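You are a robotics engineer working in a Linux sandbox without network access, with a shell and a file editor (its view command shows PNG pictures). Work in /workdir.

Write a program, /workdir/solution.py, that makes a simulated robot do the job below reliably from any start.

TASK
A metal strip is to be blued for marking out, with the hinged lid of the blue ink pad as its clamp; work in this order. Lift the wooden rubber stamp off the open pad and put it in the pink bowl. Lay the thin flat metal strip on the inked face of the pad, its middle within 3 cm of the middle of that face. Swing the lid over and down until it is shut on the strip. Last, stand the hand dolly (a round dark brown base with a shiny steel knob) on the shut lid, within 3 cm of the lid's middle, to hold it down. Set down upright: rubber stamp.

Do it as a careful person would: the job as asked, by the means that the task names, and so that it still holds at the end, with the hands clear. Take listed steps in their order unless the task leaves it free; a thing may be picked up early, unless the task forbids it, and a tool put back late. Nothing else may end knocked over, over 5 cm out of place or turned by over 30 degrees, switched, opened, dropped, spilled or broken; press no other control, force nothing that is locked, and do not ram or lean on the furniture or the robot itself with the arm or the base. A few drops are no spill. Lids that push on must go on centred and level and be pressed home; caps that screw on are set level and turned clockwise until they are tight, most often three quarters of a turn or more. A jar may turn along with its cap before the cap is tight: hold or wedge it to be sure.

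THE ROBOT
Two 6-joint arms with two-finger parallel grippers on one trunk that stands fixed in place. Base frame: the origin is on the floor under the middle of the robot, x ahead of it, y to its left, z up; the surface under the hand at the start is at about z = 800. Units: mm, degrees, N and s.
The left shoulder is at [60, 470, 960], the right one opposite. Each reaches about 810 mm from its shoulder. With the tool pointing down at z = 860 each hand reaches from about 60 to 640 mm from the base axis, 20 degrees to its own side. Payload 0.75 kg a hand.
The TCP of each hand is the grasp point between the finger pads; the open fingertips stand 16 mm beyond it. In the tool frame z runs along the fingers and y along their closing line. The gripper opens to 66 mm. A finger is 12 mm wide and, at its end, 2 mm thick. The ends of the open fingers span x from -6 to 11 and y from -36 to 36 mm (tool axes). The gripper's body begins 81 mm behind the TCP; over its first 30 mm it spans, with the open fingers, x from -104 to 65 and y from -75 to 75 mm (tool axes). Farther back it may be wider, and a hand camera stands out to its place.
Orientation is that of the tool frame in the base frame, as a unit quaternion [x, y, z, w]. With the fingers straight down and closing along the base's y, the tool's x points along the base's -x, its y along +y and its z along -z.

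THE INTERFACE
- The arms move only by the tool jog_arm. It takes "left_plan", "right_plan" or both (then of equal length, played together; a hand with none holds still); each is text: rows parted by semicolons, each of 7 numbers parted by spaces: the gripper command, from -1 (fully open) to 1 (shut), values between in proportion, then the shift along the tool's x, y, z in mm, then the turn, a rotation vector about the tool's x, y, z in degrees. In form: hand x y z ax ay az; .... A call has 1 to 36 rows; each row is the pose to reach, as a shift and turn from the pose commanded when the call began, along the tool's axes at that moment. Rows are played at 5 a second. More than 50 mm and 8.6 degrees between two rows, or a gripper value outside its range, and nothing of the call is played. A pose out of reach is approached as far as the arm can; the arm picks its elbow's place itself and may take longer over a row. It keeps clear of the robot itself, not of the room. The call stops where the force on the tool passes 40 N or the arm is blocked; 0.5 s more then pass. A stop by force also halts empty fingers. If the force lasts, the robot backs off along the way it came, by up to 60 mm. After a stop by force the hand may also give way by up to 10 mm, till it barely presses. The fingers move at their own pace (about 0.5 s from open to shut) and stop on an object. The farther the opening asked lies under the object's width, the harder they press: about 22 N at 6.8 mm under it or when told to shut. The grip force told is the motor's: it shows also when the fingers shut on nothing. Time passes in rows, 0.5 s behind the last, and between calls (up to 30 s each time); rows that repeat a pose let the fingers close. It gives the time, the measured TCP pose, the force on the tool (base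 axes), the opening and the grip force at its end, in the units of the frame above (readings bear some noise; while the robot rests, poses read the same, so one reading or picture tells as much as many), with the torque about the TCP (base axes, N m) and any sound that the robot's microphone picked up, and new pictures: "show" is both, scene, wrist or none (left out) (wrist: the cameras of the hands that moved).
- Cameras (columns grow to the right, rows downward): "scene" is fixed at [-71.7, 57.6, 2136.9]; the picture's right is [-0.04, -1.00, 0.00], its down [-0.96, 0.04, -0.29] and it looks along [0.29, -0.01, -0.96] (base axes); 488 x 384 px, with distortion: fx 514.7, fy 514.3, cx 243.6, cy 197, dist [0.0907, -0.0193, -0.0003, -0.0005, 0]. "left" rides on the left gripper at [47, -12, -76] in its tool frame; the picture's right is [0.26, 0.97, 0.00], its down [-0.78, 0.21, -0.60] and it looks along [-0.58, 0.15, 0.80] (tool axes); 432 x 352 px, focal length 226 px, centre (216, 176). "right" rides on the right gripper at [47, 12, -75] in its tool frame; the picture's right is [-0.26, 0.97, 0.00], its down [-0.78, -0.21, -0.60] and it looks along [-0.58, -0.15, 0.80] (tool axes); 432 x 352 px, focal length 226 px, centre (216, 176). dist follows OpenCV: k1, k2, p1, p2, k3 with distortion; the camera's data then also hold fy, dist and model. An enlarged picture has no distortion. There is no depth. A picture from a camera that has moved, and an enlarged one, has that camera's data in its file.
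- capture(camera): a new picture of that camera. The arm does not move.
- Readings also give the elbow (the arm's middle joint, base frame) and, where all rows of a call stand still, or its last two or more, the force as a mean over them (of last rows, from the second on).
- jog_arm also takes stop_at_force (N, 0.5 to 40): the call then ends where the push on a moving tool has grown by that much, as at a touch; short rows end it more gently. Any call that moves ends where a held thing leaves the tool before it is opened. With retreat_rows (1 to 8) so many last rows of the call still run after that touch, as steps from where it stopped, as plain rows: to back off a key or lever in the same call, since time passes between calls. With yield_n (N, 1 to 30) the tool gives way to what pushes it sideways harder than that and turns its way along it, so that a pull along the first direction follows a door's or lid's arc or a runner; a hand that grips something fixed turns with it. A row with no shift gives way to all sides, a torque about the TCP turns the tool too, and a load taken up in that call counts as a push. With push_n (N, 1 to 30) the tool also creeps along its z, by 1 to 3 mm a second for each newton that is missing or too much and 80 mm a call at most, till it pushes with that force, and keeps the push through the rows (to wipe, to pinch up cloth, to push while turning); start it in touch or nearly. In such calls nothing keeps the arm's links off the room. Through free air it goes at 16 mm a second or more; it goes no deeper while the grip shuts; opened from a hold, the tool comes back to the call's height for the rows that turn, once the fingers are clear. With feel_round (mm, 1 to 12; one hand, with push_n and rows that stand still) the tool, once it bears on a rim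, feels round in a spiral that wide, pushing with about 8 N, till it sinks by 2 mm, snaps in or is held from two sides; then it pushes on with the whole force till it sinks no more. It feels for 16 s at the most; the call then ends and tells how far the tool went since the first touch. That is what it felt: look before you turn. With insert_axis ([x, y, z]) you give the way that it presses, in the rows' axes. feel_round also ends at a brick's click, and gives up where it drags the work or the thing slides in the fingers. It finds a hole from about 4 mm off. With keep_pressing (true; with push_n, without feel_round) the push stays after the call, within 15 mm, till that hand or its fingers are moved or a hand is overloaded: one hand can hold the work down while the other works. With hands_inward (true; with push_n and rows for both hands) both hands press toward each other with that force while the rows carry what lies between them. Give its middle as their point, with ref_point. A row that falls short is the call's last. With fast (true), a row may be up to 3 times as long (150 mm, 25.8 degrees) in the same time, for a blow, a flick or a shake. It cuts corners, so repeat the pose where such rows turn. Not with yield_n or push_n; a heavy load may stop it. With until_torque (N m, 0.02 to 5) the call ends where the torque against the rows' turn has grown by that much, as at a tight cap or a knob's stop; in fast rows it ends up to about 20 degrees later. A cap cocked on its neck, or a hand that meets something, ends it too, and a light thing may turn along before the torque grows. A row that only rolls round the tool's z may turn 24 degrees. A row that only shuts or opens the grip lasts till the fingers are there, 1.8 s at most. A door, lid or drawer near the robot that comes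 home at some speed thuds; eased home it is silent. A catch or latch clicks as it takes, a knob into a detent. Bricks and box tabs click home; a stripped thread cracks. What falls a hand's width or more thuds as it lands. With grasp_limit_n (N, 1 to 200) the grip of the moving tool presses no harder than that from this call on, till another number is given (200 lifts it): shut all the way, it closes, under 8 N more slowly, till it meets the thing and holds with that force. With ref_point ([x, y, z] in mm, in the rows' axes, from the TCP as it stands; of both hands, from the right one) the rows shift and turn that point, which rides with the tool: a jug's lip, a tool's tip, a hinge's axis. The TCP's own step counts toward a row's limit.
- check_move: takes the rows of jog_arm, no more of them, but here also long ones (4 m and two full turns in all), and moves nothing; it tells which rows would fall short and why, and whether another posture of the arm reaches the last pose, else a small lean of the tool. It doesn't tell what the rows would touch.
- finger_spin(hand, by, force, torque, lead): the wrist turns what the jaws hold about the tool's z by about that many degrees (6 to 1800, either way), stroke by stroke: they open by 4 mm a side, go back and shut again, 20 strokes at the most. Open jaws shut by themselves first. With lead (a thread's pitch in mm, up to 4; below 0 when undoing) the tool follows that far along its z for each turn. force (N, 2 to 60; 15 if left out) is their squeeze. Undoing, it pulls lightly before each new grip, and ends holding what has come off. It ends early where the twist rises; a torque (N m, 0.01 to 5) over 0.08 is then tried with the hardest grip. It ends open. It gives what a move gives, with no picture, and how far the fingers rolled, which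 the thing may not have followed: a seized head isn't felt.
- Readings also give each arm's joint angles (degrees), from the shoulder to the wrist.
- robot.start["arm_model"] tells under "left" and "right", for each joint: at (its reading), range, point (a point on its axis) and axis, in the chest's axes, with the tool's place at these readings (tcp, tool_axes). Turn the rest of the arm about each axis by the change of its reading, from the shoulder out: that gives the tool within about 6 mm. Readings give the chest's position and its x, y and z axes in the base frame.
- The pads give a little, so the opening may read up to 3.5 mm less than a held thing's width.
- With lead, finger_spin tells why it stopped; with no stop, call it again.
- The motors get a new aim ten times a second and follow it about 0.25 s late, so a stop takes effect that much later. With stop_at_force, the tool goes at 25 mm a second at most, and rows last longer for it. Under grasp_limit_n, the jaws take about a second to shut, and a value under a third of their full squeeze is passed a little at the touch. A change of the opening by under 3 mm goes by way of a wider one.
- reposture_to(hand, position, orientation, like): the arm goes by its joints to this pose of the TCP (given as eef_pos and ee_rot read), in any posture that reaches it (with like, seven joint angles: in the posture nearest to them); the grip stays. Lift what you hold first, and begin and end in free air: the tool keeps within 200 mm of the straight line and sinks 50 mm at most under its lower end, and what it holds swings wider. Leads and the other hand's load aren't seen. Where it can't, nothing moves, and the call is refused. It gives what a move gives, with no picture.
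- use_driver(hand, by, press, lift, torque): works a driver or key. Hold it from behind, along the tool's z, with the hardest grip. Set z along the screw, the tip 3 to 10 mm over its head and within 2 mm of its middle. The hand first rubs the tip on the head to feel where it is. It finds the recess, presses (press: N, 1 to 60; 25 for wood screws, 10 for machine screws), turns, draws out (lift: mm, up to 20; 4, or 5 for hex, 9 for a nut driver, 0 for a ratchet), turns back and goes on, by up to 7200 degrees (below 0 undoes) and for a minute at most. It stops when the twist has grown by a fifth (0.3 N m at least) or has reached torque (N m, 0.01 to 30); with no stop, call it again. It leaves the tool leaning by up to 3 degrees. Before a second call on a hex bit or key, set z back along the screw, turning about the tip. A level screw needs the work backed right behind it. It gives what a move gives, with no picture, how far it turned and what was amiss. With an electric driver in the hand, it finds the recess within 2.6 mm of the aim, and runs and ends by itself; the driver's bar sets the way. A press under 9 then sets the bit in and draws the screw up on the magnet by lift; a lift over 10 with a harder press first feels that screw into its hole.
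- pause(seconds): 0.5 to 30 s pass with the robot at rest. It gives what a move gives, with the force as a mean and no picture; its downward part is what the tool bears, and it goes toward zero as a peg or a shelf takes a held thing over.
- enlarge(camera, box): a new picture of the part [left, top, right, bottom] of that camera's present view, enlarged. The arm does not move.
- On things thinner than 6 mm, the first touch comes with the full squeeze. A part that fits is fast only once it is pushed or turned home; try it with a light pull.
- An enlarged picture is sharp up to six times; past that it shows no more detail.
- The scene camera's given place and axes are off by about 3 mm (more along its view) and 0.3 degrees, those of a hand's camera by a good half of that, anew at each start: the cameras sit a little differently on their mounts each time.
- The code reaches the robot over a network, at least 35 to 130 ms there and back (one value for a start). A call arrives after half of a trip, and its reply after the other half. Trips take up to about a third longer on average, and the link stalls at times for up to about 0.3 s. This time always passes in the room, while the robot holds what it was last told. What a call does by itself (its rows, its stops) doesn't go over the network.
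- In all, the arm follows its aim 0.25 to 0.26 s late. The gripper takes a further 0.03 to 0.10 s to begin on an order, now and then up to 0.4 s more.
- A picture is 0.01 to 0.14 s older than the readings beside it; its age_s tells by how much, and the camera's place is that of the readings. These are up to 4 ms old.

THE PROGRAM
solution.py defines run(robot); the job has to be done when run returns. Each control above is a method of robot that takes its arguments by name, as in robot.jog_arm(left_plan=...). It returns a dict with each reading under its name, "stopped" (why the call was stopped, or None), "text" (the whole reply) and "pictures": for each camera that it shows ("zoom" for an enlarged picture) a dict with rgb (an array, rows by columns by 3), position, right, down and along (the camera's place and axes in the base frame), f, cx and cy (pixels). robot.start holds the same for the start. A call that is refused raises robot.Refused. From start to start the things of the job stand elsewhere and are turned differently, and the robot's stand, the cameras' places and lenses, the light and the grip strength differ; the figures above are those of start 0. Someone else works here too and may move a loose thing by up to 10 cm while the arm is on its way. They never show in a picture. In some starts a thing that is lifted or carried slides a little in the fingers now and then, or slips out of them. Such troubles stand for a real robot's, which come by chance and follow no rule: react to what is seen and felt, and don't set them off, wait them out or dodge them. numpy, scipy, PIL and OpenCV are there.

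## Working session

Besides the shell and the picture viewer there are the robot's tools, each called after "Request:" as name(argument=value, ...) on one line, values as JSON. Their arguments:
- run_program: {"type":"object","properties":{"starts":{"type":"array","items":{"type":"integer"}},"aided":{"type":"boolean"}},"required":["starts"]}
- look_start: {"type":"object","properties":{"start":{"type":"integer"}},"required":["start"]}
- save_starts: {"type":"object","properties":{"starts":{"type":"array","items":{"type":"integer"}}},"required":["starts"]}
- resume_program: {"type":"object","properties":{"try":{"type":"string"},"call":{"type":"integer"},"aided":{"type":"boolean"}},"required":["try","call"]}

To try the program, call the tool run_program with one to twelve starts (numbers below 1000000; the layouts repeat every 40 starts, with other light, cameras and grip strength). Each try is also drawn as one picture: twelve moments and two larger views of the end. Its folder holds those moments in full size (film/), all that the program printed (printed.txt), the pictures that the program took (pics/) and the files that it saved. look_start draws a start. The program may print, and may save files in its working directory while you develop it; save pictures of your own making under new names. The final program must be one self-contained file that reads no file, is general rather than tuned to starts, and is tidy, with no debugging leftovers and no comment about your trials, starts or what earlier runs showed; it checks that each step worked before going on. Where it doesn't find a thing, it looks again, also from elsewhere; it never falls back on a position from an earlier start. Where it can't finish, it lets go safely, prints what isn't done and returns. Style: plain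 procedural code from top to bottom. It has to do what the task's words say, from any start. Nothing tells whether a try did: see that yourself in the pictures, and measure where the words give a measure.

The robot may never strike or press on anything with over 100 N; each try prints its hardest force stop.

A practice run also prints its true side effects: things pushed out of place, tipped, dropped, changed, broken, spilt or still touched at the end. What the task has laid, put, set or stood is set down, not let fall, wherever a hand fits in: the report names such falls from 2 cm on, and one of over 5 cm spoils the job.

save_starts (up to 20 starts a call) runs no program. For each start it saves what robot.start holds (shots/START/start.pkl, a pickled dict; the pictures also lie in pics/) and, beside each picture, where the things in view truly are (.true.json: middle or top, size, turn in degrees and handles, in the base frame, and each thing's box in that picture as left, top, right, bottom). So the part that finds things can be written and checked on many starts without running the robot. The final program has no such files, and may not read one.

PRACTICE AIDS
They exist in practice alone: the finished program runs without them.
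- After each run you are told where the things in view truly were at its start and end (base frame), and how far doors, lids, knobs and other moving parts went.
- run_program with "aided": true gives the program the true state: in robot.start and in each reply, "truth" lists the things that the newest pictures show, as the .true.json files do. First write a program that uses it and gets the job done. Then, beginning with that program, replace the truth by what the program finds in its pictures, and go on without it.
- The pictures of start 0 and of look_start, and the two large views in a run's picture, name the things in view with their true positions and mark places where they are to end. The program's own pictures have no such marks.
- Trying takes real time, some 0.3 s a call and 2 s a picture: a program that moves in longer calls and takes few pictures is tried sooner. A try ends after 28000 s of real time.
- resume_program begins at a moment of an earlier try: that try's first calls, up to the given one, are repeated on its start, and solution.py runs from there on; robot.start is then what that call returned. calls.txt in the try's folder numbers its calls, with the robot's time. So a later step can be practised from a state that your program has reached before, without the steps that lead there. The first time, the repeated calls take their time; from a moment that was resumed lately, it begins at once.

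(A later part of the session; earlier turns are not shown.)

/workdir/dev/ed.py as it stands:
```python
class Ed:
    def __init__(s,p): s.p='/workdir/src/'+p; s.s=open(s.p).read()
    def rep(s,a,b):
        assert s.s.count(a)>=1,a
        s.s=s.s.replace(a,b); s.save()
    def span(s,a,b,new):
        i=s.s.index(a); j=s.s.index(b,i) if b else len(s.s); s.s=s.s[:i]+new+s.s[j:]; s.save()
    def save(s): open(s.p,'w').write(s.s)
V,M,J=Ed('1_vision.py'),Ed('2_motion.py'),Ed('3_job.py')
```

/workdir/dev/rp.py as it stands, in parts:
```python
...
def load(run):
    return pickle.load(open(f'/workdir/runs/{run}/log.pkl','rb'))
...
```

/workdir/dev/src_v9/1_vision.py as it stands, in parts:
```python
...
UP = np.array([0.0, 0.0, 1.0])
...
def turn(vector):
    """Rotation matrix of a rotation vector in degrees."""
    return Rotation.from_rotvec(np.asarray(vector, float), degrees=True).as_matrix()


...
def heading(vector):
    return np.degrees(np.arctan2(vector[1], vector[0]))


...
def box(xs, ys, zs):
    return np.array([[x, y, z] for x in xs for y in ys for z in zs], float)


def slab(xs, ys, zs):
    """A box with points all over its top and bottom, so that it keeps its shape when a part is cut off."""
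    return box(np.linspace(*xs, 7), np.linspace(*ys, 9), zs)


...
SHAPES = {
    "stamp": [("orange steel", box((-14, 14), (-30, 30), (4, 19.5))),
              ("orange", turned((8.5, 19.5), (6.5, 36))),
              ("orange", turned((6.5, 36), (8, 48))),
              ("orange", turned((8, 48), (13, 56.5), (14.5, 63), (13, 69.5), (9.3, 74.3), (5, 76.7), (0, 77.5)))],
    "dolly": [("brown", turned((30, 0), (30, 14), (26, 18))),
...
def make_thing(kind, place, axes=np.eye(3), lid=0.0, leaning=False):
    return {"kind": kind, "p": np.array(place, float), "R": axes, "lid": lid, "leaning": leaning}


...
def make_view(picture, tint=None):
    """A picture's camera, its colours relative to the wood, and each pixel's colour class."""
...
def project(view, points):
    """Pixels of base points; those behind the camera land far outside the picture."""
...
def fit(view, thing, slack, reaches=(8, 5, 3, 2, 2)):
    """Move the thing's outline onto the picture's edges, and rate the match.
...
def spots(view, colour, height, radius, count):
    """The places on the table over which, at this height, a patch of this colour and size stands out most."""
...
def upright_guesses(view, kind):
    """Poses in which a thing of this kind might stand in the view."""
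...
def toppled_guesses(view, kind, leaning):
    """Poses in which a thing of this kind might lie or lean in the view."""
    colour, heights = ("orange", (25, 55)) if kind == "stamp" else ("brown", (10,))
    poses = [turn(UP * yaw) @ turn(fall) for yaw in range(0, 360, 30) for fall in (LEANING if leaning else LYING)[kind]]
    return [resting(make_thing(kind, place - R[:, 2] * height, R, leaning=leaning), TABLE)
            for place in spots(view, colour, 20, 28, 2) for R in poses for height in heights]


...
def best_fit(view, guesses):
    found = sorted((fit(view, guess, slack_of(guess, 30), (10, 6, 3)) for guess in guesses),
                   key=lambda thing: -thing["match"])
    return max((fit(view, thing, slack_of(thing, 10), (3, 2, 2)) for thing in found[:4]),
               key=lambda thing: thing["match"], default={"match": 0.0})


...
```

View /workdir/runs/068_start345/film.png

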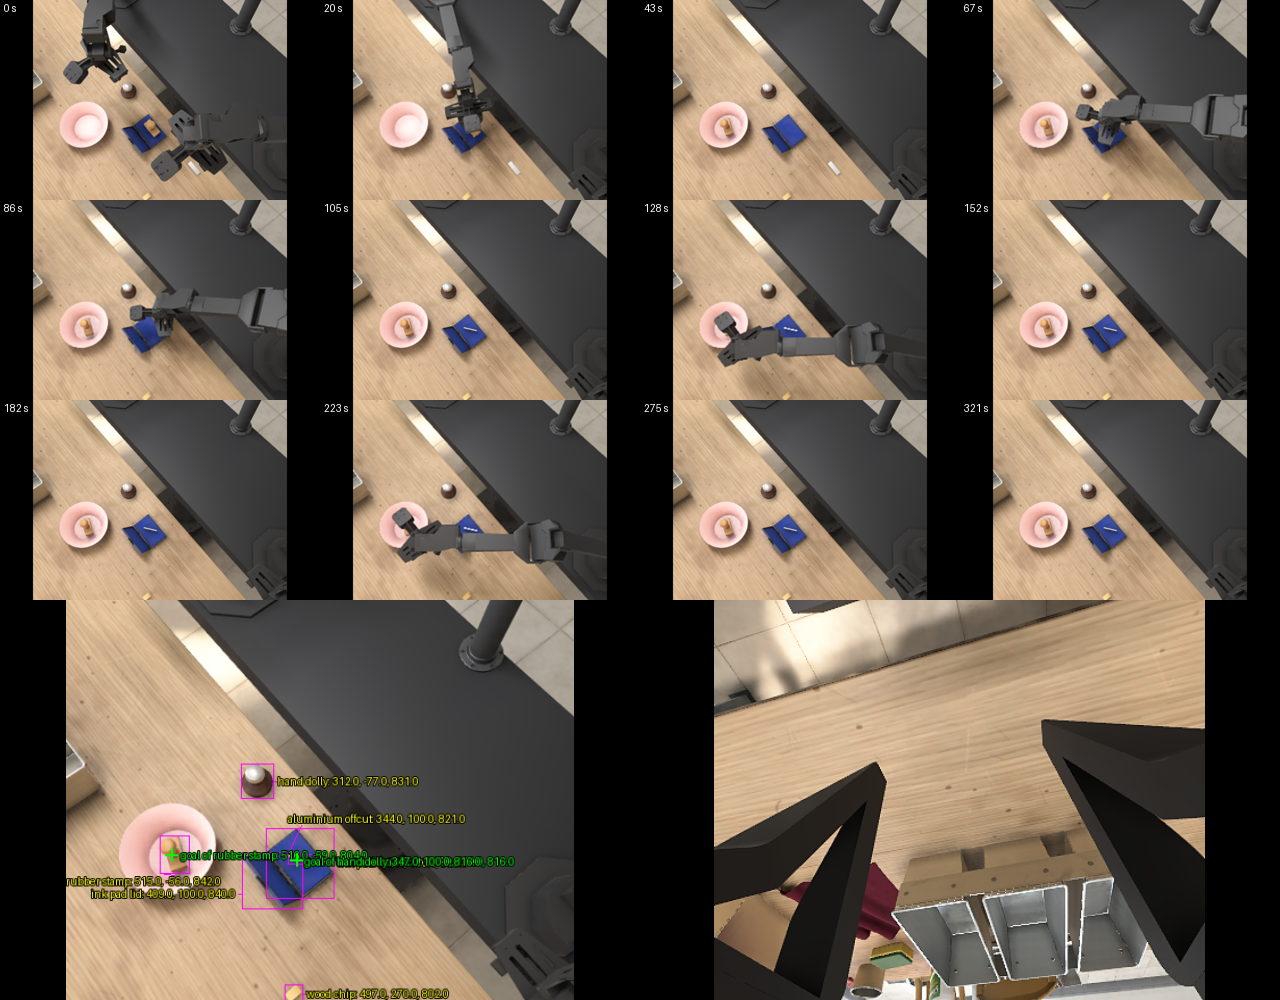

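```bash
cd /workdir; python dev/ex.py 068_start345; cat runs/068_start345/calls.txt | sed 's/ s / /; s/jog_arm/j/; s/capture/C/; s/enlarge/E/' | tr '\n' ';'; echo; ls runs/068_start345/pics | grep png | tr '\n' ' '
```

```text
runs/068_start345
  004 : pad[343 106] lid121 bowl[511 -54] stamp[331 104] strip[306 308] dolly[306 -72]
  037 r011..023 x5: stamp[510 -53]
  067 l044..062 x5: strip[287 111]
  096 l073..091 x5: strip[513   6]
  122 l108..117 x4: strip[456 -18]
  136 l134..134 x1:
  150 l148..148 x1:
  166 l161..164 x2:
  182 l177..180 x2:
  206 l193..201 x4:
  227 l217..225 x4:
  240 l238..238 x1: strip[513   6]
  261 l251..259 x4: strip[460 -15]
  274 l272..272 x1: strip[514   6]
1 2.2 j;2 5.4 j;3 5.5 C;4 6.7 E;5 7.0 E;6 7.8 E;7 8.2 E;8 13.3 j;9 13.3 C;10 14.6 j;11 14.7 C;12 17.4 j;13 18.1 j;14 18.2 C;15 20.4 j;16 21.8 j;17 21.9 C;18 27.4 j;19 27.4 C;20 29.6 j;21 30.5 j;22 31.3 j;23 32.0 j;24 32.8 j;25 33.6 j;26 34.5 j;27 35.2 j;28 37.2 j;29 38.8 j;30 42.4 j;31 42.5 C;32 43.0 E;33 43.3 E;34 44.1 E;35 44.4 E;36 49.1 j;37 49.1 C;38 51.2 j;39 51.3 C;40 54.1 j;41 54.2 C;42 55.4 j;43 56.1 j;44 57.0 j;45 57.7 j;46 58.5 j;47 59.3 j;48 61.5 j;49 63.0 j;50 63.0 C;51 67.5 j;52 67.5 C;53 69.7 j;54 71.3 j;55 74.5 j;56 74.6 C;57 75.1 E;58 75.4 E;59 76.7 E;60 80.5 j;61 80.5 C;62 82.8 j;63 82.9 C;64 85.6 j;65 85.7 C;66 86.9 j;67 87.7 j;68 88.5 j;69 89.3 j;70 90.1 j;71 90.9 j;72 93.1 j;73 94.5 j;74 94.6 C;75 96.9 j;76 96.9 C;77 99.8 j;78 101.3 j;79 104.6 j;80 104.7 C;81 105.2 E;82 105.5 E;83 106.7 E;84 107.0 E;85 107.5 E;86 108.0 E;87 108.5 E;88 108.9 E;89 109.3 E;90 113.6 j;91 113.7 C;92 117.7 j;93 117.8 C;94 121.2 j;95 126.1 j;96 126.2 C;97 128.3 j;98 128.4 C;99 130.5 j;100 132.3 j;101 137.0 j;102 137.1 C;103 137.6 E;104 137.8 E;105 138.9 E;106 139.1 E;107 139.6 E;108 140.1 E;109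 140.5 E;110 140.9 E;111 141.3 E;112 145.8 j;113 145.9 C;114 150.6 j;115 151.8 C;116 152.2 E;117 152.5 E;118 153.5 E;119 153.7 E;120 154.2 E;121 154.6 E;122 155.0 E;123 155.4 E;124 155.8 E;125 159.9 j;126 160.0 C;127 164.8 j;128 166.0 C;129 166.4 E;130 166.6 E;131 167.7 E;132 167.9 E;133 168.3 E;134 168.7 E;135 169.1 E;136 169.4 E;137 169.8 E;138 174.0 j;139 174.1 C;140 178.0 j;141 178.1 C;142 181.5 j;143 182.2 C;144 182.7 E;145 182.9 E;146 183.9 E;147 184.2 E;148 184.6 E;149 185.0 E;150 185.3 E;151 185.7 E;152 186.1 E;153 190.2 j;154 190.3 C;155 194.2 j;156 194.3 C;157 197.6 j;158 198.4 C;159 198.9 E;160 199.2 E;161 200.2 E;162 200.4 E;163 200.8 E;164 201.2 E;165 201.6 E;166 202.1 E;167 202.5 E;168 206.6 j;169 206.7 C;170 210.8 j;171 210.8 C;172 214.4 j;173 219.1 j;174 219.2 C;175 221.3 j;176 221.4 C;177 223.4 j;178 225.0 j;179 229.6 j;180 229.7 C;181 230.1 E;182 230.3 E;183 231.3 E;184 231.5 E;185 231.9 E;186 232.3 E;187 232.7 E;188 233.1 E;189 233.5 E;190 237.7 j;191 237.7 C;192 241.6 j;193 241.7 C;194 245.1 j;195 248.9 j;196 249.0 C;197 252.9 j;198 253.0 C;199 256.4 j;200 257.8 C;201 258.3 E;202 258.5 E;203 259.6 E;204 259.8 E;205 260.2 E;206 260.6 E;207 261.0 E;208 261.5 E;209 261.9 E;210 266.0 j;211 266.1 C;212 271.1 j;213 274.6 C;214 275.0 E;215 275.3 E;216 276.2 E;217 276.5 E;218 277.0 E;219 277.4 E;220 277.8 E;221 278.2 E;222 278.6 E;223 282.8 j;224 282.9 C;225 286.7 j;226 286.8 C;227 290.4 j;228 294.5 j;229 294.6 C;230 298.5 j;231 298.6 C;232 302.1 j;233 304.6 C;234 305.0 E;235 305.3 E;236 306.3 E;237 306.5 E;238 306.9 E;239 307.4 E;240 307.7 E;241 308.1 E;242 308.5 E;243 312.9 j;244 312.9 C;245 317.6 j;246 318.8 C;247 319.3 E;248 319.6 E;249 320.5 E;
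000_left.png 000_right.png 000_scene.png 004_scene.png 005_zoom.png 006_zoom.png 007_zoom.png 008_zoom.png 011_right.png 013_right.png 016_right.png 020_right.png 023_right.png 037_scene.png 038_zoom.png 039_zoom.png 040_zoom.png 041_zoom.png 044_left.png 046_left.png 049_left.png 059_left.png 062_left.png 067_scene.png 068_zoom.png 069_zoom.png 070_zoom.png 073_left.png 075_left.png 078_left.png 088_left.png 091_left.png 096_scene.png 097_zoom.png 098_zoom.png 099_zoom.png 100_zoom.png 101_zoom.png 102_zoom.png 103_zoom.png 104_zoom.png 105_zoom.png 108_left.png 110_left.png 114_left.png 117_left.png 122_scene.png 123_zoom.png 124_zoom.png 125_zoom.png 126_zoom.png 127_zoom.png 128_zoom.png 129_zoom.png 130_zoom.png 131_zoom.png 134_left.png 136_scene.png 137_zoom.png 138_zoom.png 139_zoom.png 140_zoom.png 141_zoom.png 142_zoom.png 143_zoom.png 144_zoom.png 145_zoom.png 148_left.png 150_scene.png 151_zoom.png 152_zoom.png 153_zoom.png 154_zoom.png 155_zoom.png 156_zoom.png 157_zoom.png 158_zoom.png 159_zoom.png 161_left.png 164_left.png 166_scene.png 167_zoom.png 168_zoom.png 169_zoom.png 170_zoom.png 171_zoom.png 172_zoom.png 173_zoom.png 174_zoom.png 175_zoom.png 177_left.png 180_left.png 182_scene.png 183_zoom.png 184_zoom.png 185_zoom.png 186_zoom.png 187_zoom.png 188_zoom.png 189_zoom.png 190_zoom.png 191_zoom.png 193_left.png 196_left.png 199_left.png 201_left.png 206_scene.png 207_zoom.png 208_zoom.png 209_zoom.png 210_zoom.png 211_zoom.png 212_zoom.png 213_zoom.png 214_zoom.png 215_zoom.png 217_left.png 219_left.png 223_right.png 225_right.png 227_scene.png 228_zoom.png 229_zoom.png 230_zoom.png 231_zoom.png 232_zoom.png 233_zoom.png 234_zoom.png 235_zoom.png 236_zoom.png 238_left.png 240_scene.png 241_zoom.png 242_zoom.png 243_zoom.png 244_zoom.png 245_zoom.png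 246_zoom.png 247_zoom.png 248_zoom.png 249_zoom.png 251_left.png 253_left.png 257_right.png 259_right.png 261_scene.png 262_zoom.png 263_zoom.png 264_zoom.png 265_zoom.png 266_zoom.png 267_zoom.png 268_zoom.png 269_zoom.png 270_zoom.png 272_left.png 274_scene.png 275_zoom.png 276_zoom.png 277_zoom.png 
```

```bash
cd /workdir && cat src/1_vision.py
```

```text
"""Blue a metal strip in the ink pad: stamp into the bowl, strip onto the pad, lid shut, dolly on top.

The scene camera finds the things and maps the table's grain. The hand cameras are located on
that map, which tells where the soft arms truly are. Units are mm, degrees and N, in the base frame.
"""
from contextlib import suppress

import cv2
import numpy as np
from scipy.optimize import least_squares
from scipy.spatial import ConvexHull
from scipy.spatial.transform import Rotation

TABLE = 800.0
UP = np.array([0.0, 0.0, 1.0])
MAP_CORNER, MAP_SIZE, WORK_SIZE = (120, -480), (760, 1000), (660, 1000)


# ---------------------------------------------------------------- shapes

def turn(vector):
    """Rotation matrix of a rotation vector in degrees."""
    return Rotation.from_rotvec(np.asarray(vector, float), degrees=True).as_matrix()


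def turn_of(matrix):
    return Rotation.from_matrix(matrix).as_rotvec(degrees=True)


def unit(vector):
    return vector / (np.linalg.norm(vector) + 1e-9)


def swing_to(start, end):
    """The shortest turn from one direction to another, as a rotation vector."""
    return unit(np.cross(start, end)) * np.degrees(np.arccos(np.clip(unit(start) @ unit(end), -1, 1)))


def tilt_of(thing):
    return np.linalg.norm(swing_to(thing["R"][:, 2], UP))


def heading(vector):
    return np.degrees(np.arctan2(vector[1], vector[0]))


def flat_distance(a, b):
    return float(np.hypot(a[0] - b[0], a[1] - b[1]))


def box(xs, ys, zs):
    return np.array([[x, y, z] for x in xs for y in ys for z in zs], float)


def slab(xs, ys, zs):
    """A box with points all over its top and bottom, so that it keeps its shape when a part is cut off."""
    return box(np.linspace(*xs, 7), np.linspace(*ys, 9), zs)


def turned(*profile):
    """Points of a convex body of revolution, from (radius, height) pairs."""
    a = np.radians(np.arange(0, 360, 15))
    return np.vstack([np.c_[r * np.cos(a), r * np.sin(a), np.full(len(a), z)] for r, z in profile])


# Each thing is a list of convex parts (the colours that it may show, points); its origin is the middle of its foot.
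SHAPES = {
    "stamp": [("orange steel", box((-14, 14), (-30, 30), (4, 19.5))),
              ("orange", turned((8.5, 19.5), (6.5, 36))),
              ("orange", turned((6.5, 36), (8, 48))),
              ("orange", turned((8, 48), (13, 56.5), (14.5, 63), (13, 69.5), (9.3, 74.3), (5, 76.7), (0, 77.5)))],
    "dolly": [("brown", turned((30, 0), (30, 14), (26, 18))),
              ("brown", turned((13, 18), (13, 38))),
              ("steel wood", turned((13, 38), (18, 46), (18, 53), (12, 61), (0, 63)))],
    "strip": [("steel", box((-8, 8), (-25, 25), (2.8, 3)))],
    "bowl": [("pink steel", turned((48, 0), (84, 56)))],
    "pad": [("blue", slab((-33.5, 33.5), (-52.5, 52.5), (11, 13))),
            ("dark", slab((-35.5, 37), (-54.5, 54.5), (0, 11)))],
}
RUBBER = box((-13, 13), (-29, 29), (0, 4))
GRIP_POINT = {"stamp": UP * 62, "dolly": UP * 49, "strip": UP * 0, "bowl": UP * 0, "pad": UP * 0}
HIDDEN_BY = {"stamp": ("black", "pink"), "dolly": ("black",), "strip": ("black", "blue", "brown"),
             "bowl": ("black", "orange", "blue"), "pad": ("orange", "steel", "black", "brown")}
# Turns from upright in which a thing lies on a level surface, and some in which it may lean on something.
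LYING = {"stamp": ([0, 90, 0], [110, 0, 0]), "dolly": ([0, 109, 0],)}
LEANING = {"stamp": ([0, 30, 0], [0, 75, 0], [22, 0, 0], [90, 0, 0]), "dolly": ([0, 20, 0], [0, 90, 0])}
HINGE = np.array([37.0, 0.0, 11.0])
LID_LENGTH, LID_THICK, TAB_LENGTH = 73.0, 8.0, 6.0
LID = [slab((-LID_LENGTH, 0), (-54, 54), (0, LID_THICK)),
       box((-LID_LENGTH - TAB_LENGTH, -LID_LENGTH), (-13, 13), (LID_THICK - 3, LID_THICK))]


def make_thing(kind, place, axes=np.eye(3), lid=0.0, leaning=False):
    return {"kind": kind, "p": np.array(place, float), "R": axes, "lid": lid, "leaning": leaning}


def on_lid(pad, points, angle=None):
    """Base coordinates of points given from the hinge, in the axes of the shut lid."""
    swing = turn([0, pad["lid"] if angle is None else angle, 0])
    return pad["p"] + (HINGE + np.asarray(points, float) @ swing.T) @ pad["R"].T


def parts_of(thing):
    parts = [(colour, thing["p"] + points @ thing["R"].T) for colour, points in SHAPES[thing["kind"]]]
    if thing["kind"] == "pad":
        parts += [("dark", on_lid(thing, points)) for points in LID]
    if thing["kind"] == "stamp" and thing["R"][2, 2] < 0.5:
        parts += [("dark", thing["p"] + RUBBER @ thing["R"].T)]
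    return parts


def points_of(thing):
    return np.vstack([points for _, points in parts_of(thing)] + [thing["p"]])


def resting(thing, height):
    """The thing, raised or lowered until its lowest point is at this height."""
    return dict(thing, p=thing["p"] + UP * (height - points_of(thing)[:, 2].min()))


# ---------------------------------------------------------------- pictures

# Mean and spread of (log brightness, log red/green, log blue/green), relative to the table's wood.
COLOURS = {
    "wood": ((-0.10, 0.00, 0.00), (0.45, 0.035, 0.04)),
    "blue": ((-1.05, -0.35, 0.80), (0.45, 0.12, 0.22)),
    "brown": ((-1.10, 0.15, 0.06), (0.35, 0.07, 0.08)),
    "orange": ((-0.20, 0.10, -0.16), (0.40, 0.05, 0.06)),
    "pink": ((0.25, 0.04, 0.22), (0.30, 0.07, 0.045)),
    "steel": ((0.20, -0.15, 0.20), (0.45, 0.04, 0.06)),
    "black": ((-1.45, -0.14, 0.20), (0.35, 0.09, 0.12)),
}


def make_view(picture, tint=None):
    """A picture's camera, its colours relative to the wood, and each pixel's colour class."""
    logs = np.log(cv2.GaussianBlur(picture["rgb"].astype(np.float32), (0, 0), 0.7) + 6)
    tone = np.dstack([logs[..., 1], logs[..., 0] - logs[..., 1], logs[..., 2] - logs[..., 1]])
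    woody = (tone[..., 0] > 4.1) & (tone[..., 1] > 0.08) & (tone[..., 1] < 0.45) & (tone[..., 2] < -0.13)
    if tint is not None:
        woody &= np.linalg.norm(tone[..., 1:] - tint, axis=-1) < 0.08
    if woody.sum() > 300:
        wood = np.median(tone[woody], axis=0)
    else:
        wood = np.r_[4.9, (0.2, -0.29) if tint is None else tint]
    tone = (tone - wood).astype(np.float32)
    odds = {name: (1 + (((tone - np.float32(mean)) / np.float32(spread)) ** 2).sum(-1) / 8) ** -5.5
            for name, (mean, spread) in COLOURS.items()}
    total = sum(odds.values()) + 1e-7
    odds["dark"] = odds["blue"] + odds["black"] + odds["brown"]
    axes = np.array([picture["right"], picture["down"], picture["along"]], float).T
    return {"p": np.array(picture["position"], float), "R": Rotation.from_matrix(axes).as_matrix(),
            "f": np.array([picture["f"], picture.get("fy", picture["f"])]),
            "centre": np.array([picture["cx"], picture["cy"]]) - 0.5, "dist": picture.get("dist"),
            "rgb": picture["rgb"], "tone": tone, "tint": wood[1:], "fingers": [], "located": True,
            "is": {name: value / total for name, value in odds.items()}}


def project(view, points):
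    """Pixels of base points; those behind the camera land far outside the picture."""
    local = (points - view["p"]) @ view["R"]
    xy = np.where(local[..., 2:] > 5, local[..., :2] / np.maximum(local[..., 2:], 5), 20.0)
    if view["dist"] is not None:
        k1, k2, p1, p2, k3 = view["dist"]
        x, y = xy[..., 0], xy[..., 1]
        r2 = np.minimum(x * x + y * y, 1.0)
        tangential = np.stack([2 * p1 * x * y + p2 * (r2 + 2 * x * x), p1 * (r2 + 2 * y * y) + 2 * p2 * x * y], -1)
        xy = xy * (1 + r2 * (k1 + r2 * (k2 + r2 * k3)))[..., None] + tangential
    return xy * view["f"] + view["centre"]


def sample(image, pixels):
    return cv2.remap(image, pixels.astype(np.float32), None, cv2.INTER_LINEAR)


def in_picture(view, pixels, margin=0):
    size = np.array(view["rgb"].shape[1::-1])
    return ((pixels >= margin) & (pixels <= size - 1 - margin)).all(-1)


def in_sight(view, points):
    """Which points lie in the picture and are not behind the fingers."""
    rays = (points - view["p"]) @ view["R"]
    seen = in_picture(view, project(view, points), 3)
    for planes in view["fingers"]:
        slope = rays @ planes[:, :3].T + 1e-9
        cut = -planes[:, 3] / slope
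        seen &= np.where(slope < 0, cut, 0).max(1) > np.where(slope > 0, cut, 1).min(1).clip(None, 1)
    return seen


def level_grid(corner, size, step, height):
    x, y = np.meshgrid(corner[0] + np.arange(0, size[0], step), corner[1] + np.arange(0, size[1], step))
    return np.dstack([x, y, np.full(x.shape, float(height))])


# ---------------------------------------------------------------- finding things

def outline(view, thing):
    """Points along the thing's outline: base points, outward normals in the picture, and part numbers."""
    hulls = []
    for number, (colour, points) in enumerate(parts_of(thing)):
        depth = np.linalg.norm(points.mean(0) - view["p"])
        points = points[in_picture(view, project(view, points), -600)]
        if len(points) > 3:
            pixels = project(view, points)
            order = cv2.convexHull(pixels.astype(np.float32), returnPoints=False).ravel()
            sides = np.roll(pixels[order], -1, 0) - pixels[order]
            lengths = np.linalg.norm(sides, axis=1) + 1e-9
            hulls.append({"number": number, "colour": colour.split()[0], "depth": depth, "corners": points[order],
                          "pixels": pixels[order], "lengths": lengths,
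                          "normals": np.c_[sides[:, 1], -sides[:, 0]] / lengths[:, None]})
    spacing = np.clip(sum(hull["lengths"].sum() for hull in hulls) / 200, 1.5, 6)
    result = [(np.zeros((0, 3)), np.zeros((0, 2)), np.zeros(0, int))]
    for hull in hulls:
        ends = np.cumsum(hull["lengths"])
        along = np.arange(spacing / 2, ends[-1], spacing)
        side = np.searchsorted(ends, along)
        share = ((ends[side] - along) / hull["lengths"][side])[:, None]
        points = hull["corners"][side] * share + np.roll(hull["corners"], -1, 0)[side] * (1 - share)
        seen = np.ones(len(points), bool)
        beyond = project(view, points) + hull["normals"][side]
        for other in hulls:
            if other is not hull and (other["colour"] == hull["colour"] or other["depth"] < hull["depth"]):
                seen &= ((beyond[:, None] - other["pixels"]) * other["normals"]).sum(-1).max(1) > 0
        result.append((points[seen], hull["normals"][side][seen], np.full(seen.sum(), hull["number"])))
    return [np.concatenate(column) for column in zip(*result)]


def edges_near(view, thing, reach):
    """For each outline point in the picture, the best edge within reach (pixels) of it."""
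    points, normals, part = outline(view, thing)
    pixels = project(view, points)
    keep = in_sight(view, points)
    if keep.sum() < 8:
        return None
    points, normals, part, pixels = points[keep], normals[keep], part[keep], pixels[keep]
    steps = np.arange(-reach - 3, reach + 3.25, 0.5)
    lines = pixels[:, None] + steps[:, None] * normals[:, None]
    tone = sample(view["tone"], lines) / np.float32([0.35, 0.1, 0.1])
    change = np.linalg.norm(tone[:, 8:-4] - tone[:, 4:-8], axis=-1)
    border = np.zeros_like(change)
    for i, (colours, _) in enumerate(parts_of(thing)):
        shown = [sample(view["is"][colour], lines[part == i]) for colour in colours.split() if i in part]
        for own, worth in [(sum(shown), 1.0), (shown[0], 0.5)] if shown else ():
            inner, outer = (own[:, :-12] + own[:, 2:-10]) / 2, (own[:, 12:] + own[:, 10:-2]) / 2
            border[part == i] = np.maximum(border[part == i], inner * (1 - outer) * worth)
    strength = change / (change + 0.7) * np.sqrt(border)
    offsets = steps[6:-6]
    best = np.argmax(strength * (change + 0.1) ** 0.5 * np.exp(-0.5 * (offsets / (reach + 1)) ** 2), axis=1)
    hidden = sum(sample(view["is"][colour], lines[:, :1])[:, 0] for colour in HIDDEN_BY[thing["kind"]])
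    return {"points": points, "normals": normals, "part": part, "offset": offsets[best],
            "strength": strength[np.arange(len(best)), best], "hidden": hidden,
            "framed": keep.sum() / min(len(keep), 200), "around": lines[:, -1:]}


def silhouette(view, thing):
    mask = np.zeros(view["rgb"].shape[:2], np.uint8)
    for _, points in parts_of(thing):
        cv2.fillConvexPoly(mask, cv2.convexHull(project(view, points).round().astype(np.int32)), 1)
    return mask > 0


def match_of(view, thing):
    """How well the picture bears out the thing's pose, from 0 to 1."""
    edges = edges_near(view, thing, 1)
    if edges is None:
        return 0.0
    on_edge = np.minimum(edges["strength"] / 0.5, 1)
    counts = 1 - edges["hidden"] * (1 - on_edge)
    shown = min(1.0, counts.mean() * edges["framed"])
    match = on_edge.sum() / (counts.sum() + 1e-6) * (0.75 + 0.25 * shown)
    match *= min(1.0, shown / (0.25 if view["fingers"] else 0.5))
    if thing["kind"] == "strip":
        beside = sum(sample(view["is"][colour], edges["around"]) for colour in ("wood", "blue", "pink", "brown"))
        inside = project(view, thing["p"] + slab((-5, 5), (-22, 22), (3, 3)) @ thing["R"].T)[None]
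        bare = sum(sample(view["is"][colour], inside) for colour in ("wood", "blue"))
        match *= min(1.0, beside.mean() / 0.7) * min(1.0, 1.15 - 1.15 * bare.mean())
    if thing["kind"] == "stamp" and not view["fingers"]:
        covered = silhouette(view, thing)
        near = cv2.dilate(covered.astype(np.uint8), np.ones((3, 3)), iterations=int(covered.sum() ** 0.5 / 4)) > 0
        filled = sum(view["is"][colour][covered] for colour in ("orange", "steel", "blue", "brown"))
        beside = view["is"]["orange"][near & ~covered]
        match *= min(1.0, 1.15 * filled.sum() / (covered.sum() + 1))
        match *= min(1.0, 1.25 - beside.sum() / (covered.sum() + 1))
    if thing["kind"] == "pad" and not view["fingers"]:
        blue = view["is"]["blue"] > 0.6
        covered = cv2.dilate(silhouette(view, thing).astype(np.uint8), np.ones((3, 3))) > 0
        near = silhouette(view, make_thing("pad", thing["p"], thing["R"] * [3, 2, 1]))
        match *= min(1.0, (blue & covered).sum() / (covered.sum() + 1) / 0.3)
        match *= ((blue & covered).sum() / ((blue & (near | covered)).sum() + 1)) ** 2
    return float(match)


def fit(view, thing, slack, reaches=(8, 5, 3, 2, 2)):
    """Move the thing's outline onto the picture's edges, and rate the match.

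    slack tells how far x, y, z, the turns about them and the lid's angle may be off.
    """
    slack = np.maximum(np.array(slack, float), 1e-3)
    thing, moved = dict(thing), np.zeros(7)
    for reach in reaches:
        edges = edges_near(view, thing, reach)
        if edges is None:
            break
        points, offsets = edges["points"], edges["offset"]
        pivot = thing["R"] @ GRIP_POINT[thing["kind"]]
        swing = np.cross(thing["R"][:, 1], np.radians(points - on_lid(thing, [0, 0, 0])))
        motions = np.array([*np.broadcast_to(np.eye(3)[:, None], (3, *points.shape)),
                            *[np.cross(axis, np.radians(points - thing["p"] - pivot)) for axis in np.eye(3)],
                            swing * (edges["part"] > 1)[:, None]])
        slopes = ((project(view, points + motions) - project(view, points)) * edges["normals"]).sum(-1).T
        step = np.zeros(7)
        for _ in range(4):
            weight = edges["strength"] ** 2 / (1 + ((offsets - slopes @ step) / (0.35 * reach)) ** 2) / reach
            step = np.linalg.solve(slopes.T @ (slopes * weight[:, None]) + np.diag(slack ** -2.0),
                                   slopes.T @ (weight * offsets) - moved / slack ** 2)
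        moved += step
        thing["p"] = thing["p"] + step[:3] + pivot - turn(step[3:6]) @ pivot
        thing["R"] = turn(step[3:6]) @ thing["R"]
        thing["lid"] = float(np.clip(thing["lid"] + step[6], 0, 170))
    return dict(thing, match=match_of(view, thing))


def spots(view, colour, height, radius, count):
    """The places on the table over which, at this height, a patch of this colour and size stands out most."""
    grid = level_grid(MAP_CORNER, WORK_SIZE, 3, TABLE + height)
    shown = sample(view["is"][colour], project(view, grid))
    patch, around = (cv2.GaussianBlur(shown, (0, 0), radius / part, borderType=cv2.BORDER_CONSTANT) for part in (6, 2))
    response = patch - around
    peaks = np.argwhere((response >= cv2.dilate(response, np.ones((9, 9)))) & (response > 0.04))
    peaks = sorted(map(tuple, peaks), key=lambda peak: -response[peak])
    return [grid[peak] - UP * height for peak in peaks[:count]]


def upright_guesses(view, kind):
    """Poses in which a thing of this kind might stand in the view."""
    if kind == "bowl":
        return [make_thing(kind, place) for place in spots(view, "pink", 50, 90, 3)]
    if kind == "dolly":
        return [make_thing(kind, place) for place in spots(view, "brown", 15, 40, 4) + spots(view, "steel", 52, 18, 8)]
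    if kind == "pad":
        return [make_thing(kind, place - turn(UP * yaw)[:, 0] * back, turn(UP * yaw), lid)
                for place in spots(view, "blue", 25, 80, 1) for yaw in range(0, 360, 20)
                for lid, back in ((0, 0), (60, 0), (120, 15), (120, 30), (165, 37))]
    places = spots(view, "steel", 3, 16, 14) if kind == "strip" else spots(view, "orange", 30, 28, 3)
    return [make_thing(kind, place, turn(UP * yaw)) for place in places for yaw in range(0, 180, 30)]


def toppled_guesses(view, kind, leaning):
    """Poses in which a thing of this kind might lie or lean in the view."""
    colour, heights = ("orange", (25, 55)) if kind == "stamp" else ("brown", (10,))
    poses = [turn(UP * yaw) @ turn(fall) for yaw in range(0, 360, 30) for fall in (LEANING if leaning else LYING)[kind]]
    return [resting(make_thing(kind, place - R[:, 2] * height, R, leaning=leaning), TABLE)
            for place in spots(view, colour, 20, 28, 2) for R in poses for height in heights]


def slack_of(thing, shift, rise=0.0):
    """How a thing is free to differ from a guess: in few ways, if it rests on a level surface."""
    if thing["leaning"]:
        return [shift, shift, 5, 6, 6, shift, 0]
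    round_thing = thing["kind"] in ("bowl", "dolly") and tilt_of(thing) < 10
    return [shift, shift, rise, 0, 0, 0 if round_thing else shift, shift if thing["kind"] == "pad" else 0]


def best_fit(view, guesses):
    found = sorted((fit(view, guess, slack_of(guess, 30), (10, 6, 3)) for guess in guesses),
                   key=lambda thing: -thing["match"])
    return max((fit(view, thing, slack_of(thing, 10), (3, 2, 2)) for thing in found[:4]),
               key=lambda thing: thing["match"], default={"match": 0.0})


def askew(thing):
    return thing["leaning"] or tilt_of(thing) > 10


def merit(thing):
    """The thing's match, less a little if it is askew: such poses are freer, and fit by chance more often."""
    return thing["match"] - 0.06 * askew(thing)


def search(view, kind, before=None, fell=False):
    """The best match for a thing of this kind anywhere in the view.

    A shut pad looks alike from both ends, so it is taken to face roughly as it did before.
    """
    best = best_fit(view, [guess for guess in upright_guesses(view, kind)
                           if kind != "pad" or not before or guess["R"][:, 0] @ before["R"][:, 0] > 0.5])
    for leaning in (False, True):
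        if kind in LYING and best["match"] < (0.94 if fell else 0.8):
            toppled = best_fit(view, toppled_guesses(view, kind, leaning))
            if toppled["match"] and merit(toppled) > best["match"] and tilt_of(toppled) > 12:
                best = toppled
    return best


# ---------------------------------------------------------------- locating a hand camera

MAP_GRID = level_grid(MAP_CORNER, MAP_SIZE, 1, TABLE)


def grain_seen(view):
    """The table's grain as the view shows it, on the map's grid, and where that is valid."""
    bare = (view["is"]["wood"] > 0.3).astype(np.uint8)
    bare = cv2.erode(cv2.morphologyEx(bare, cv2.MORPH_CLOSE, np.ones((7, 7))), np.ones((7, 7)))
    pixels = project(view, MAP_GRID)
    rays = MAP_GRID - view["p"]
    sharp = (rays ** 2).sum(-1) / np.abs(rays[..., 2]) < 3.3 * view["f"][0]
    valid = (sample(bare.astype(np.float32), pixels) > 0.99) & sharp
    level = np.log(sample(view["rgb"].astype(np.float32).sum(-1), pixels) + 10)
    weight = valid.astype(np.float32)
    fine, coarse = (cv2.GaussianBlur(level * weight, (0, 0), width) / (cv2.GaussianBlur(weight, (0, 0), width) + 1e-3)
                    for width in (1, 4))
    return np.clip(fine - coarse, -0.12, 0.12) * weight, valid


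def match_patches(grain_map, view, reach):
    """Table points as the view places them, where the map has them, and how sure each axis is."""
    grain, valid = grain_seen(view)
    half, seen, mapped, sure = 18, [], [], []
    usable = (cv2.blur(np.float32(valid), (37, 37)) > 0.65) & (cv2.blur(np.float32(grain_map != 0), (37, 37)) > 0.5)
    edge = half + reach
    for y, x in np.argwhere(usable[edge:-edge:12, edge:-edge:12]) * 12 + edge:
        score = cv2.matchTemplate(grain_map[y - edge:y + edge + 1, x - edge:x + edge + 1],
                                  grain[y - half:y + half + 1, x - half:x + half + 1], cv2.TM_CCORR_NORMED)
        _, top, _, (i, j) = cv2.minMaxLoc(score)
        if top > 0.4 and 0 < min(i, j) and max(i, j) < 2 * reach:
            before = np.array([score[j, i - 1], score[j - 1, i]])
            after = np.array([score[j, i + 1], score[j + 1, i]])
            bend = 2 * top - before - after + 1e-6
            seen.append(MAP_GRID[y, x])
            mapped.append(MAP_GRID[y, x, :2] + [i - reach, j - reach] + (after - before) / (2 * bend))
            sure.append(np.minimum(np.sqrt(bend / 0.1), 1))
    return np.array(seen), np.array(mapped), np.array(sure)


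def softened(misses, scale):
    """Misses reshaped so that those far over the scale count little in a sum of squares."""
    return np.sign(misses) * scale * np.sqrt(np.log1p((misses / scale) ** 2))


def locate_camera(grain_map, view):
    """The view with its camera moved to where its grain fits the map, or None."""
    moved = np.zeros(6)
    located = view
    for reach, scales in ((28, (10, 4, 2)), (8, (1.5, 0.5)), (4, (1.0, 0.5))):
        seen, mapped, sure = match_patches(grain_map, located, reach)
        if len(seen) < 15:
            return None
        rays = (seen - located["p"]) @ located["R"]

        def misses(change):
            place, way = view["p"] + change[:3], rays @ (turn(change[3:]) @ view["R"]).T
            return ((place + way * (TABLE - place[2]) / way[:, 2:])[:, :2] - mapped) * sure

        for scale in scales:
            prior = 1 / np.array([6, 6, 6, 2, 2, 2])
            moved = least_squares(lambda change: np.r_[softened(misses(change).ravel(), scale), change * prior],
                                  moved).x
        located = dict(view, p=view["p"] + moved[:3], R=turn(moved[3:]) @ view["R"])
        agree = np.linalg.norm(misses(moved), axis=1) < 0.7
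    trusted = agree.sum() >= 25 and agree.mean() > 0.6
    plausible = np.linalg.norm(moved[:3]) < 30 and np.linalg.norm(moved[3:]) < 9
    return dict(located, support=int(agree.sum())) if trusted and plausible else None
```

```bash
cd /workdir && python - <<'E'
import cv2,numpy as np
d='runs/068_start345/pics/'
fs=['046_left','049_left','059_left','062_left','069_zoom','075_left','078_left','088_left','091_left','097_zoom','110_left','114_left']
ims=[]
for f in fs:
    im=cv2.resize(cv2.imread(d+f+'.png'),(432,352)); cv2.putText(im,f,(5,20),0,0.6,(0,255,0),2); ims.append(im)
cv2.imwrite('dev/a.png',np.vstack([np.hstack(ims[i:i+4]) for i in range(0,12,4)]))
E
cat dev/x_flip.py dev/x_edge.py
```

```text
_run=run
def run(robot):
    rig=make_rig(robot)
    print(np.array(robot.start['arm_model']['left']['range']))
    for hand in HANDS:
        side=1 if hand=='left' else -1
        a=np.array(robot.start[hand+'_joint angles']); print(hand,a)
        R=tool_axes(-20*side,80); p=np.array([560,330*side,1150.])
        move(rig,hand,[(p,R)],35); print('moved',rig['now'][hand+'_joint angles'])
        like=np.array(rig['now'][hand+'_joint angles']); like[4]+=180*(-1 if like[4]>0 else 1); like[5]*=-1; like[6]+=180*(-1 if like[6]>0 else 1)
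        try:
            rig['now']=robot.reposture_to(hand=hand,position=p.tolist(),orientation=Rotation.from_matrix(R).as_quat().tolist(),like=like.tolist())
            print('flipped',rig['now'][hand+'_joint angles'])
        except robot.Refused as e: print('refused',e)
        park(rig,hand); print('parked',rig['now'][hand+'_joint angles'],rig['now'][hand+'_eef_pos'],rig['now']['text'][-300:])
_survey,_sight=survey,sight
_fake=[True]
def survey(rig):
    _survey(rig)
    if _fake[0]: rig['things']['strip']=dict(make_thing('strip',[343,217,800],turn(UP*36)),match=1.0)
def sight(view,thing,any_lid=False):
    if thing['kind']=='strip' and _fake[0]: return thing
    return _sight(view,thing,any_lid)
_lift=lift_off
def lift_off(rig,hand):
    _fake[0]=False; _lift(rig,hand)
```

View /workdir/dev/a.png

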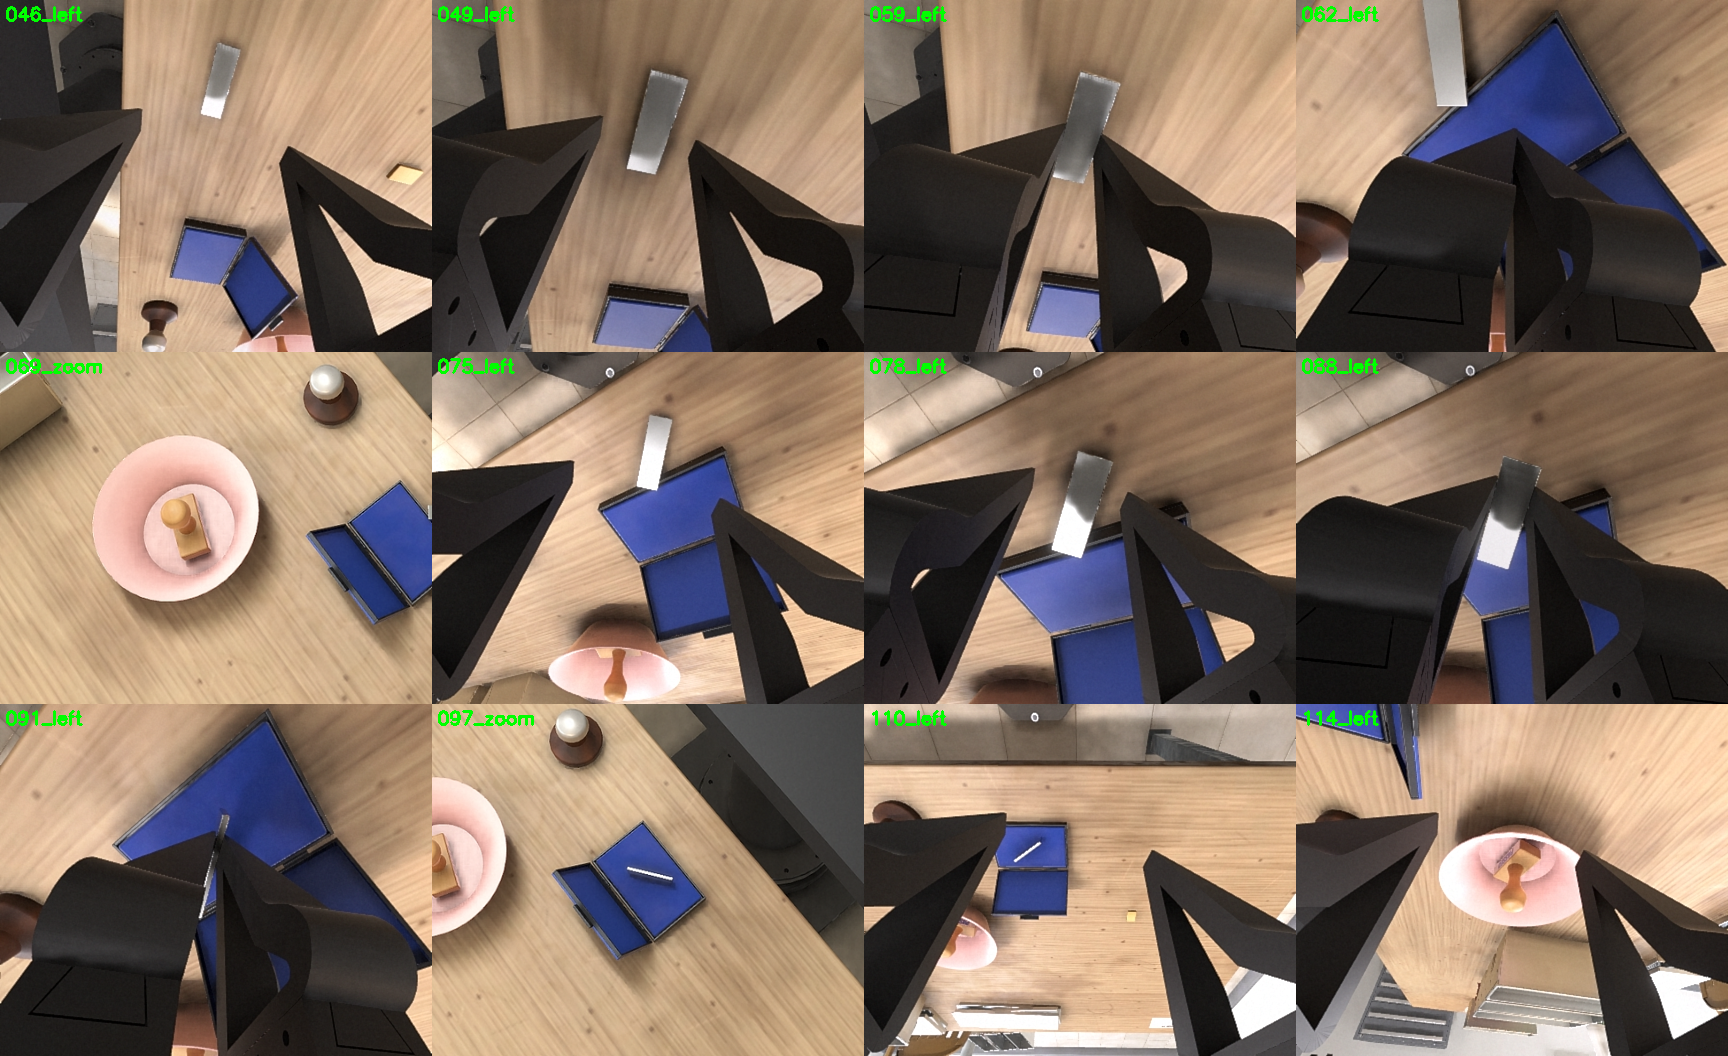

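```bash
cd /workdir && python - <<'E'
exec(open('dev/ed.py').read())
V.rep('''RUBBER = box((-13, 13), (-29, 29), (0, 4))
''','''RUBBER = box((-13, 13), (-29, 29), (0, 4))
STRIP_ON_EDGE = [("steel", box((-1.8, 1.8), (-25, 25), (15.8, 16)))]
''')
V.rep('''def make_thing(kind, place, axes=np.eye(3), lid=0.0, leaning=False):
    return {"kind": kind, "p": np.array(place, float), "R": axes, "lid": lid, "leaning": leaning}
''','''def make_thing(kind, place, axes=np.eye(3), lid=0.0, leaning=False, on_edge=False):
    return {"kind": kind, "p": np.array(place, float), "R": axes, "lid": lid, "leaning": leaning, "on_edge": on_edge}
''')
V.rep('''    parts = [(colour, thing["p"] + points @ thing["R"].T) for colour, points in SHAPES[thing["kind"]]]
''','''    shape = STRIP_ON_EDGE if thing["on_edge"] else SHAPES[thing["kind"]]
    parts = [(colour, thing["p"] + points @ thing["R"].T) for colour, points in shape]
''')
V.rep('''        inside = project(view, thing["p"] + slab((-5, 5), (-22, 22), (3, 3)) @ thing["R"].T)[None]
''','''        half, top = (0, 16) if thing["on_edge"] else (5, 3)
        inside = project(view, thing["p"] + slab((-half, half), (-22, 22), (top, top)) @ thing["R"].T)[None]
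''')
V.rep('''    """Poses in which a thing of this kind might lie or lean in the view."""
''','''    """Poses in which a thing of this kind might lie or lean in the view."""
    if kind == "strip":
        return [make_thing(kind, place, turn(UP * yaw), on_edge=True)
                for place in spots(view, "steel", 16, 16, 14) for yaw in range(0, 180, 20)]
''')
E
cat > dev/te.py <<'E'
exec(open('dev/rp.py').read())
import time
def pic(f):
    j=json.load(open(f[:-4]+'.json')); j['rgb']=cv2.imread(f)[:,:,::-1].copy(); return j
d='runs/068_start345/pics/'
tint=make_view(pic(d+'004_scene.png'))['tint']
for f in ['096_scene','097_zoom','098_zoom','099_zoom','100_zoom','101_zoom','102_zoom','103_zoom','104_zoom','105_zoom','110_left']:
    v=make_view(pic(d+f+'.png'),tint if 'left' not in f else None); t0=time.time()
    a=best_fit(v,upright_guesses(v,'strip')); b=best_fit(v,toppled_guesses(v,'strip',False))
    s=lambda t:f"{t['match']:.2f} {t['p']} {heading(t['R'][:,0]):.0f}" if t['match'] else '-'
    c=fit(v,make_thing('strip',[341,104,813],turn(UP*37),on_edge=True),[8,8,0,0,0,8,0])
    print(f,'flat',s(a),'| edge',s(b),'| true',s(c),f'{time.time()-t0:.1f}s')
E
python dev/te.py
```

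```text
096_scene flat 0.78 [513.4   5.9 800. ] 92 | edge 0.80 [510.   15.2 800. ] 92 | true 0.66 [338.9 104.3 813. ] 37 0.6s
097_zoom flat 0.64 [457.  -18.3 800. ] 135 | edge 1.00 [338.  102.5 800. ] 37 | true 1.00 [339.7 105.1 813. ] 37 0.6s
098_zoom flat 0.59 [455.9 -19.7 800. ] 136 | edge 0.99 [338.5 101.9 800. ] 37 | true 0.98 [340.  104.8 813. ] 37 0.5s
099_zoom flat 0.55 [481.9  -1.4 800. ] 117 | edge 1.00 [338.  102.3 800. ] 37 | true 1.00 [339.7 104.9 813. ] 37 0.6s
100_zoom flat 0.57 [455.5 -19.8 800. ] 136 | edge 1.00 [337.9 102.6 800. ] 37 | true 1.00 [339.7 105.1 813. ] 37 0.6s
101_zoom flat 0.39 [229.5 364.3 800. ] -1 | edge 1.00 [338.2 102.4 800. ] 37 | true 1.00 [339.8 105.2 813. ] 37 0.5s
102_zoom flat 0.37 [ 225.4 -295.9  800. ] -0 | edge 0.40 [ 234.7 -288.1  800. ] -0 | true - 0.4s
103_zoom flat 0.62 [456.1 -19.3 800. ] 136 | edge 1.00 [338.  102.5 800. ] 37 | true 1.00 [339.8 105.1 813. ] 37 0.4s
104_zoom flat 0.62 [492.4   2.3 800. ] 105 | edge 1.00 [338.1 102.5 800. ] 37 | true 1.00 [339.9 105.1 813. ] 37 0.4s
105_zoom flat 0.52 [499.8   4.4 800. ] 105 | edge 0.95 [415.9  59.3 800. ] -0 | true 0.23 [340.  104.9 813. ] 36 0.5s
110_left flat 0.83 [500.7  31.7 800. ] 1 | edge 0.79 [486.   38.5 800. ] 13 | true 1.00 [345.3  97.  813. ] 37 0.5s
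```

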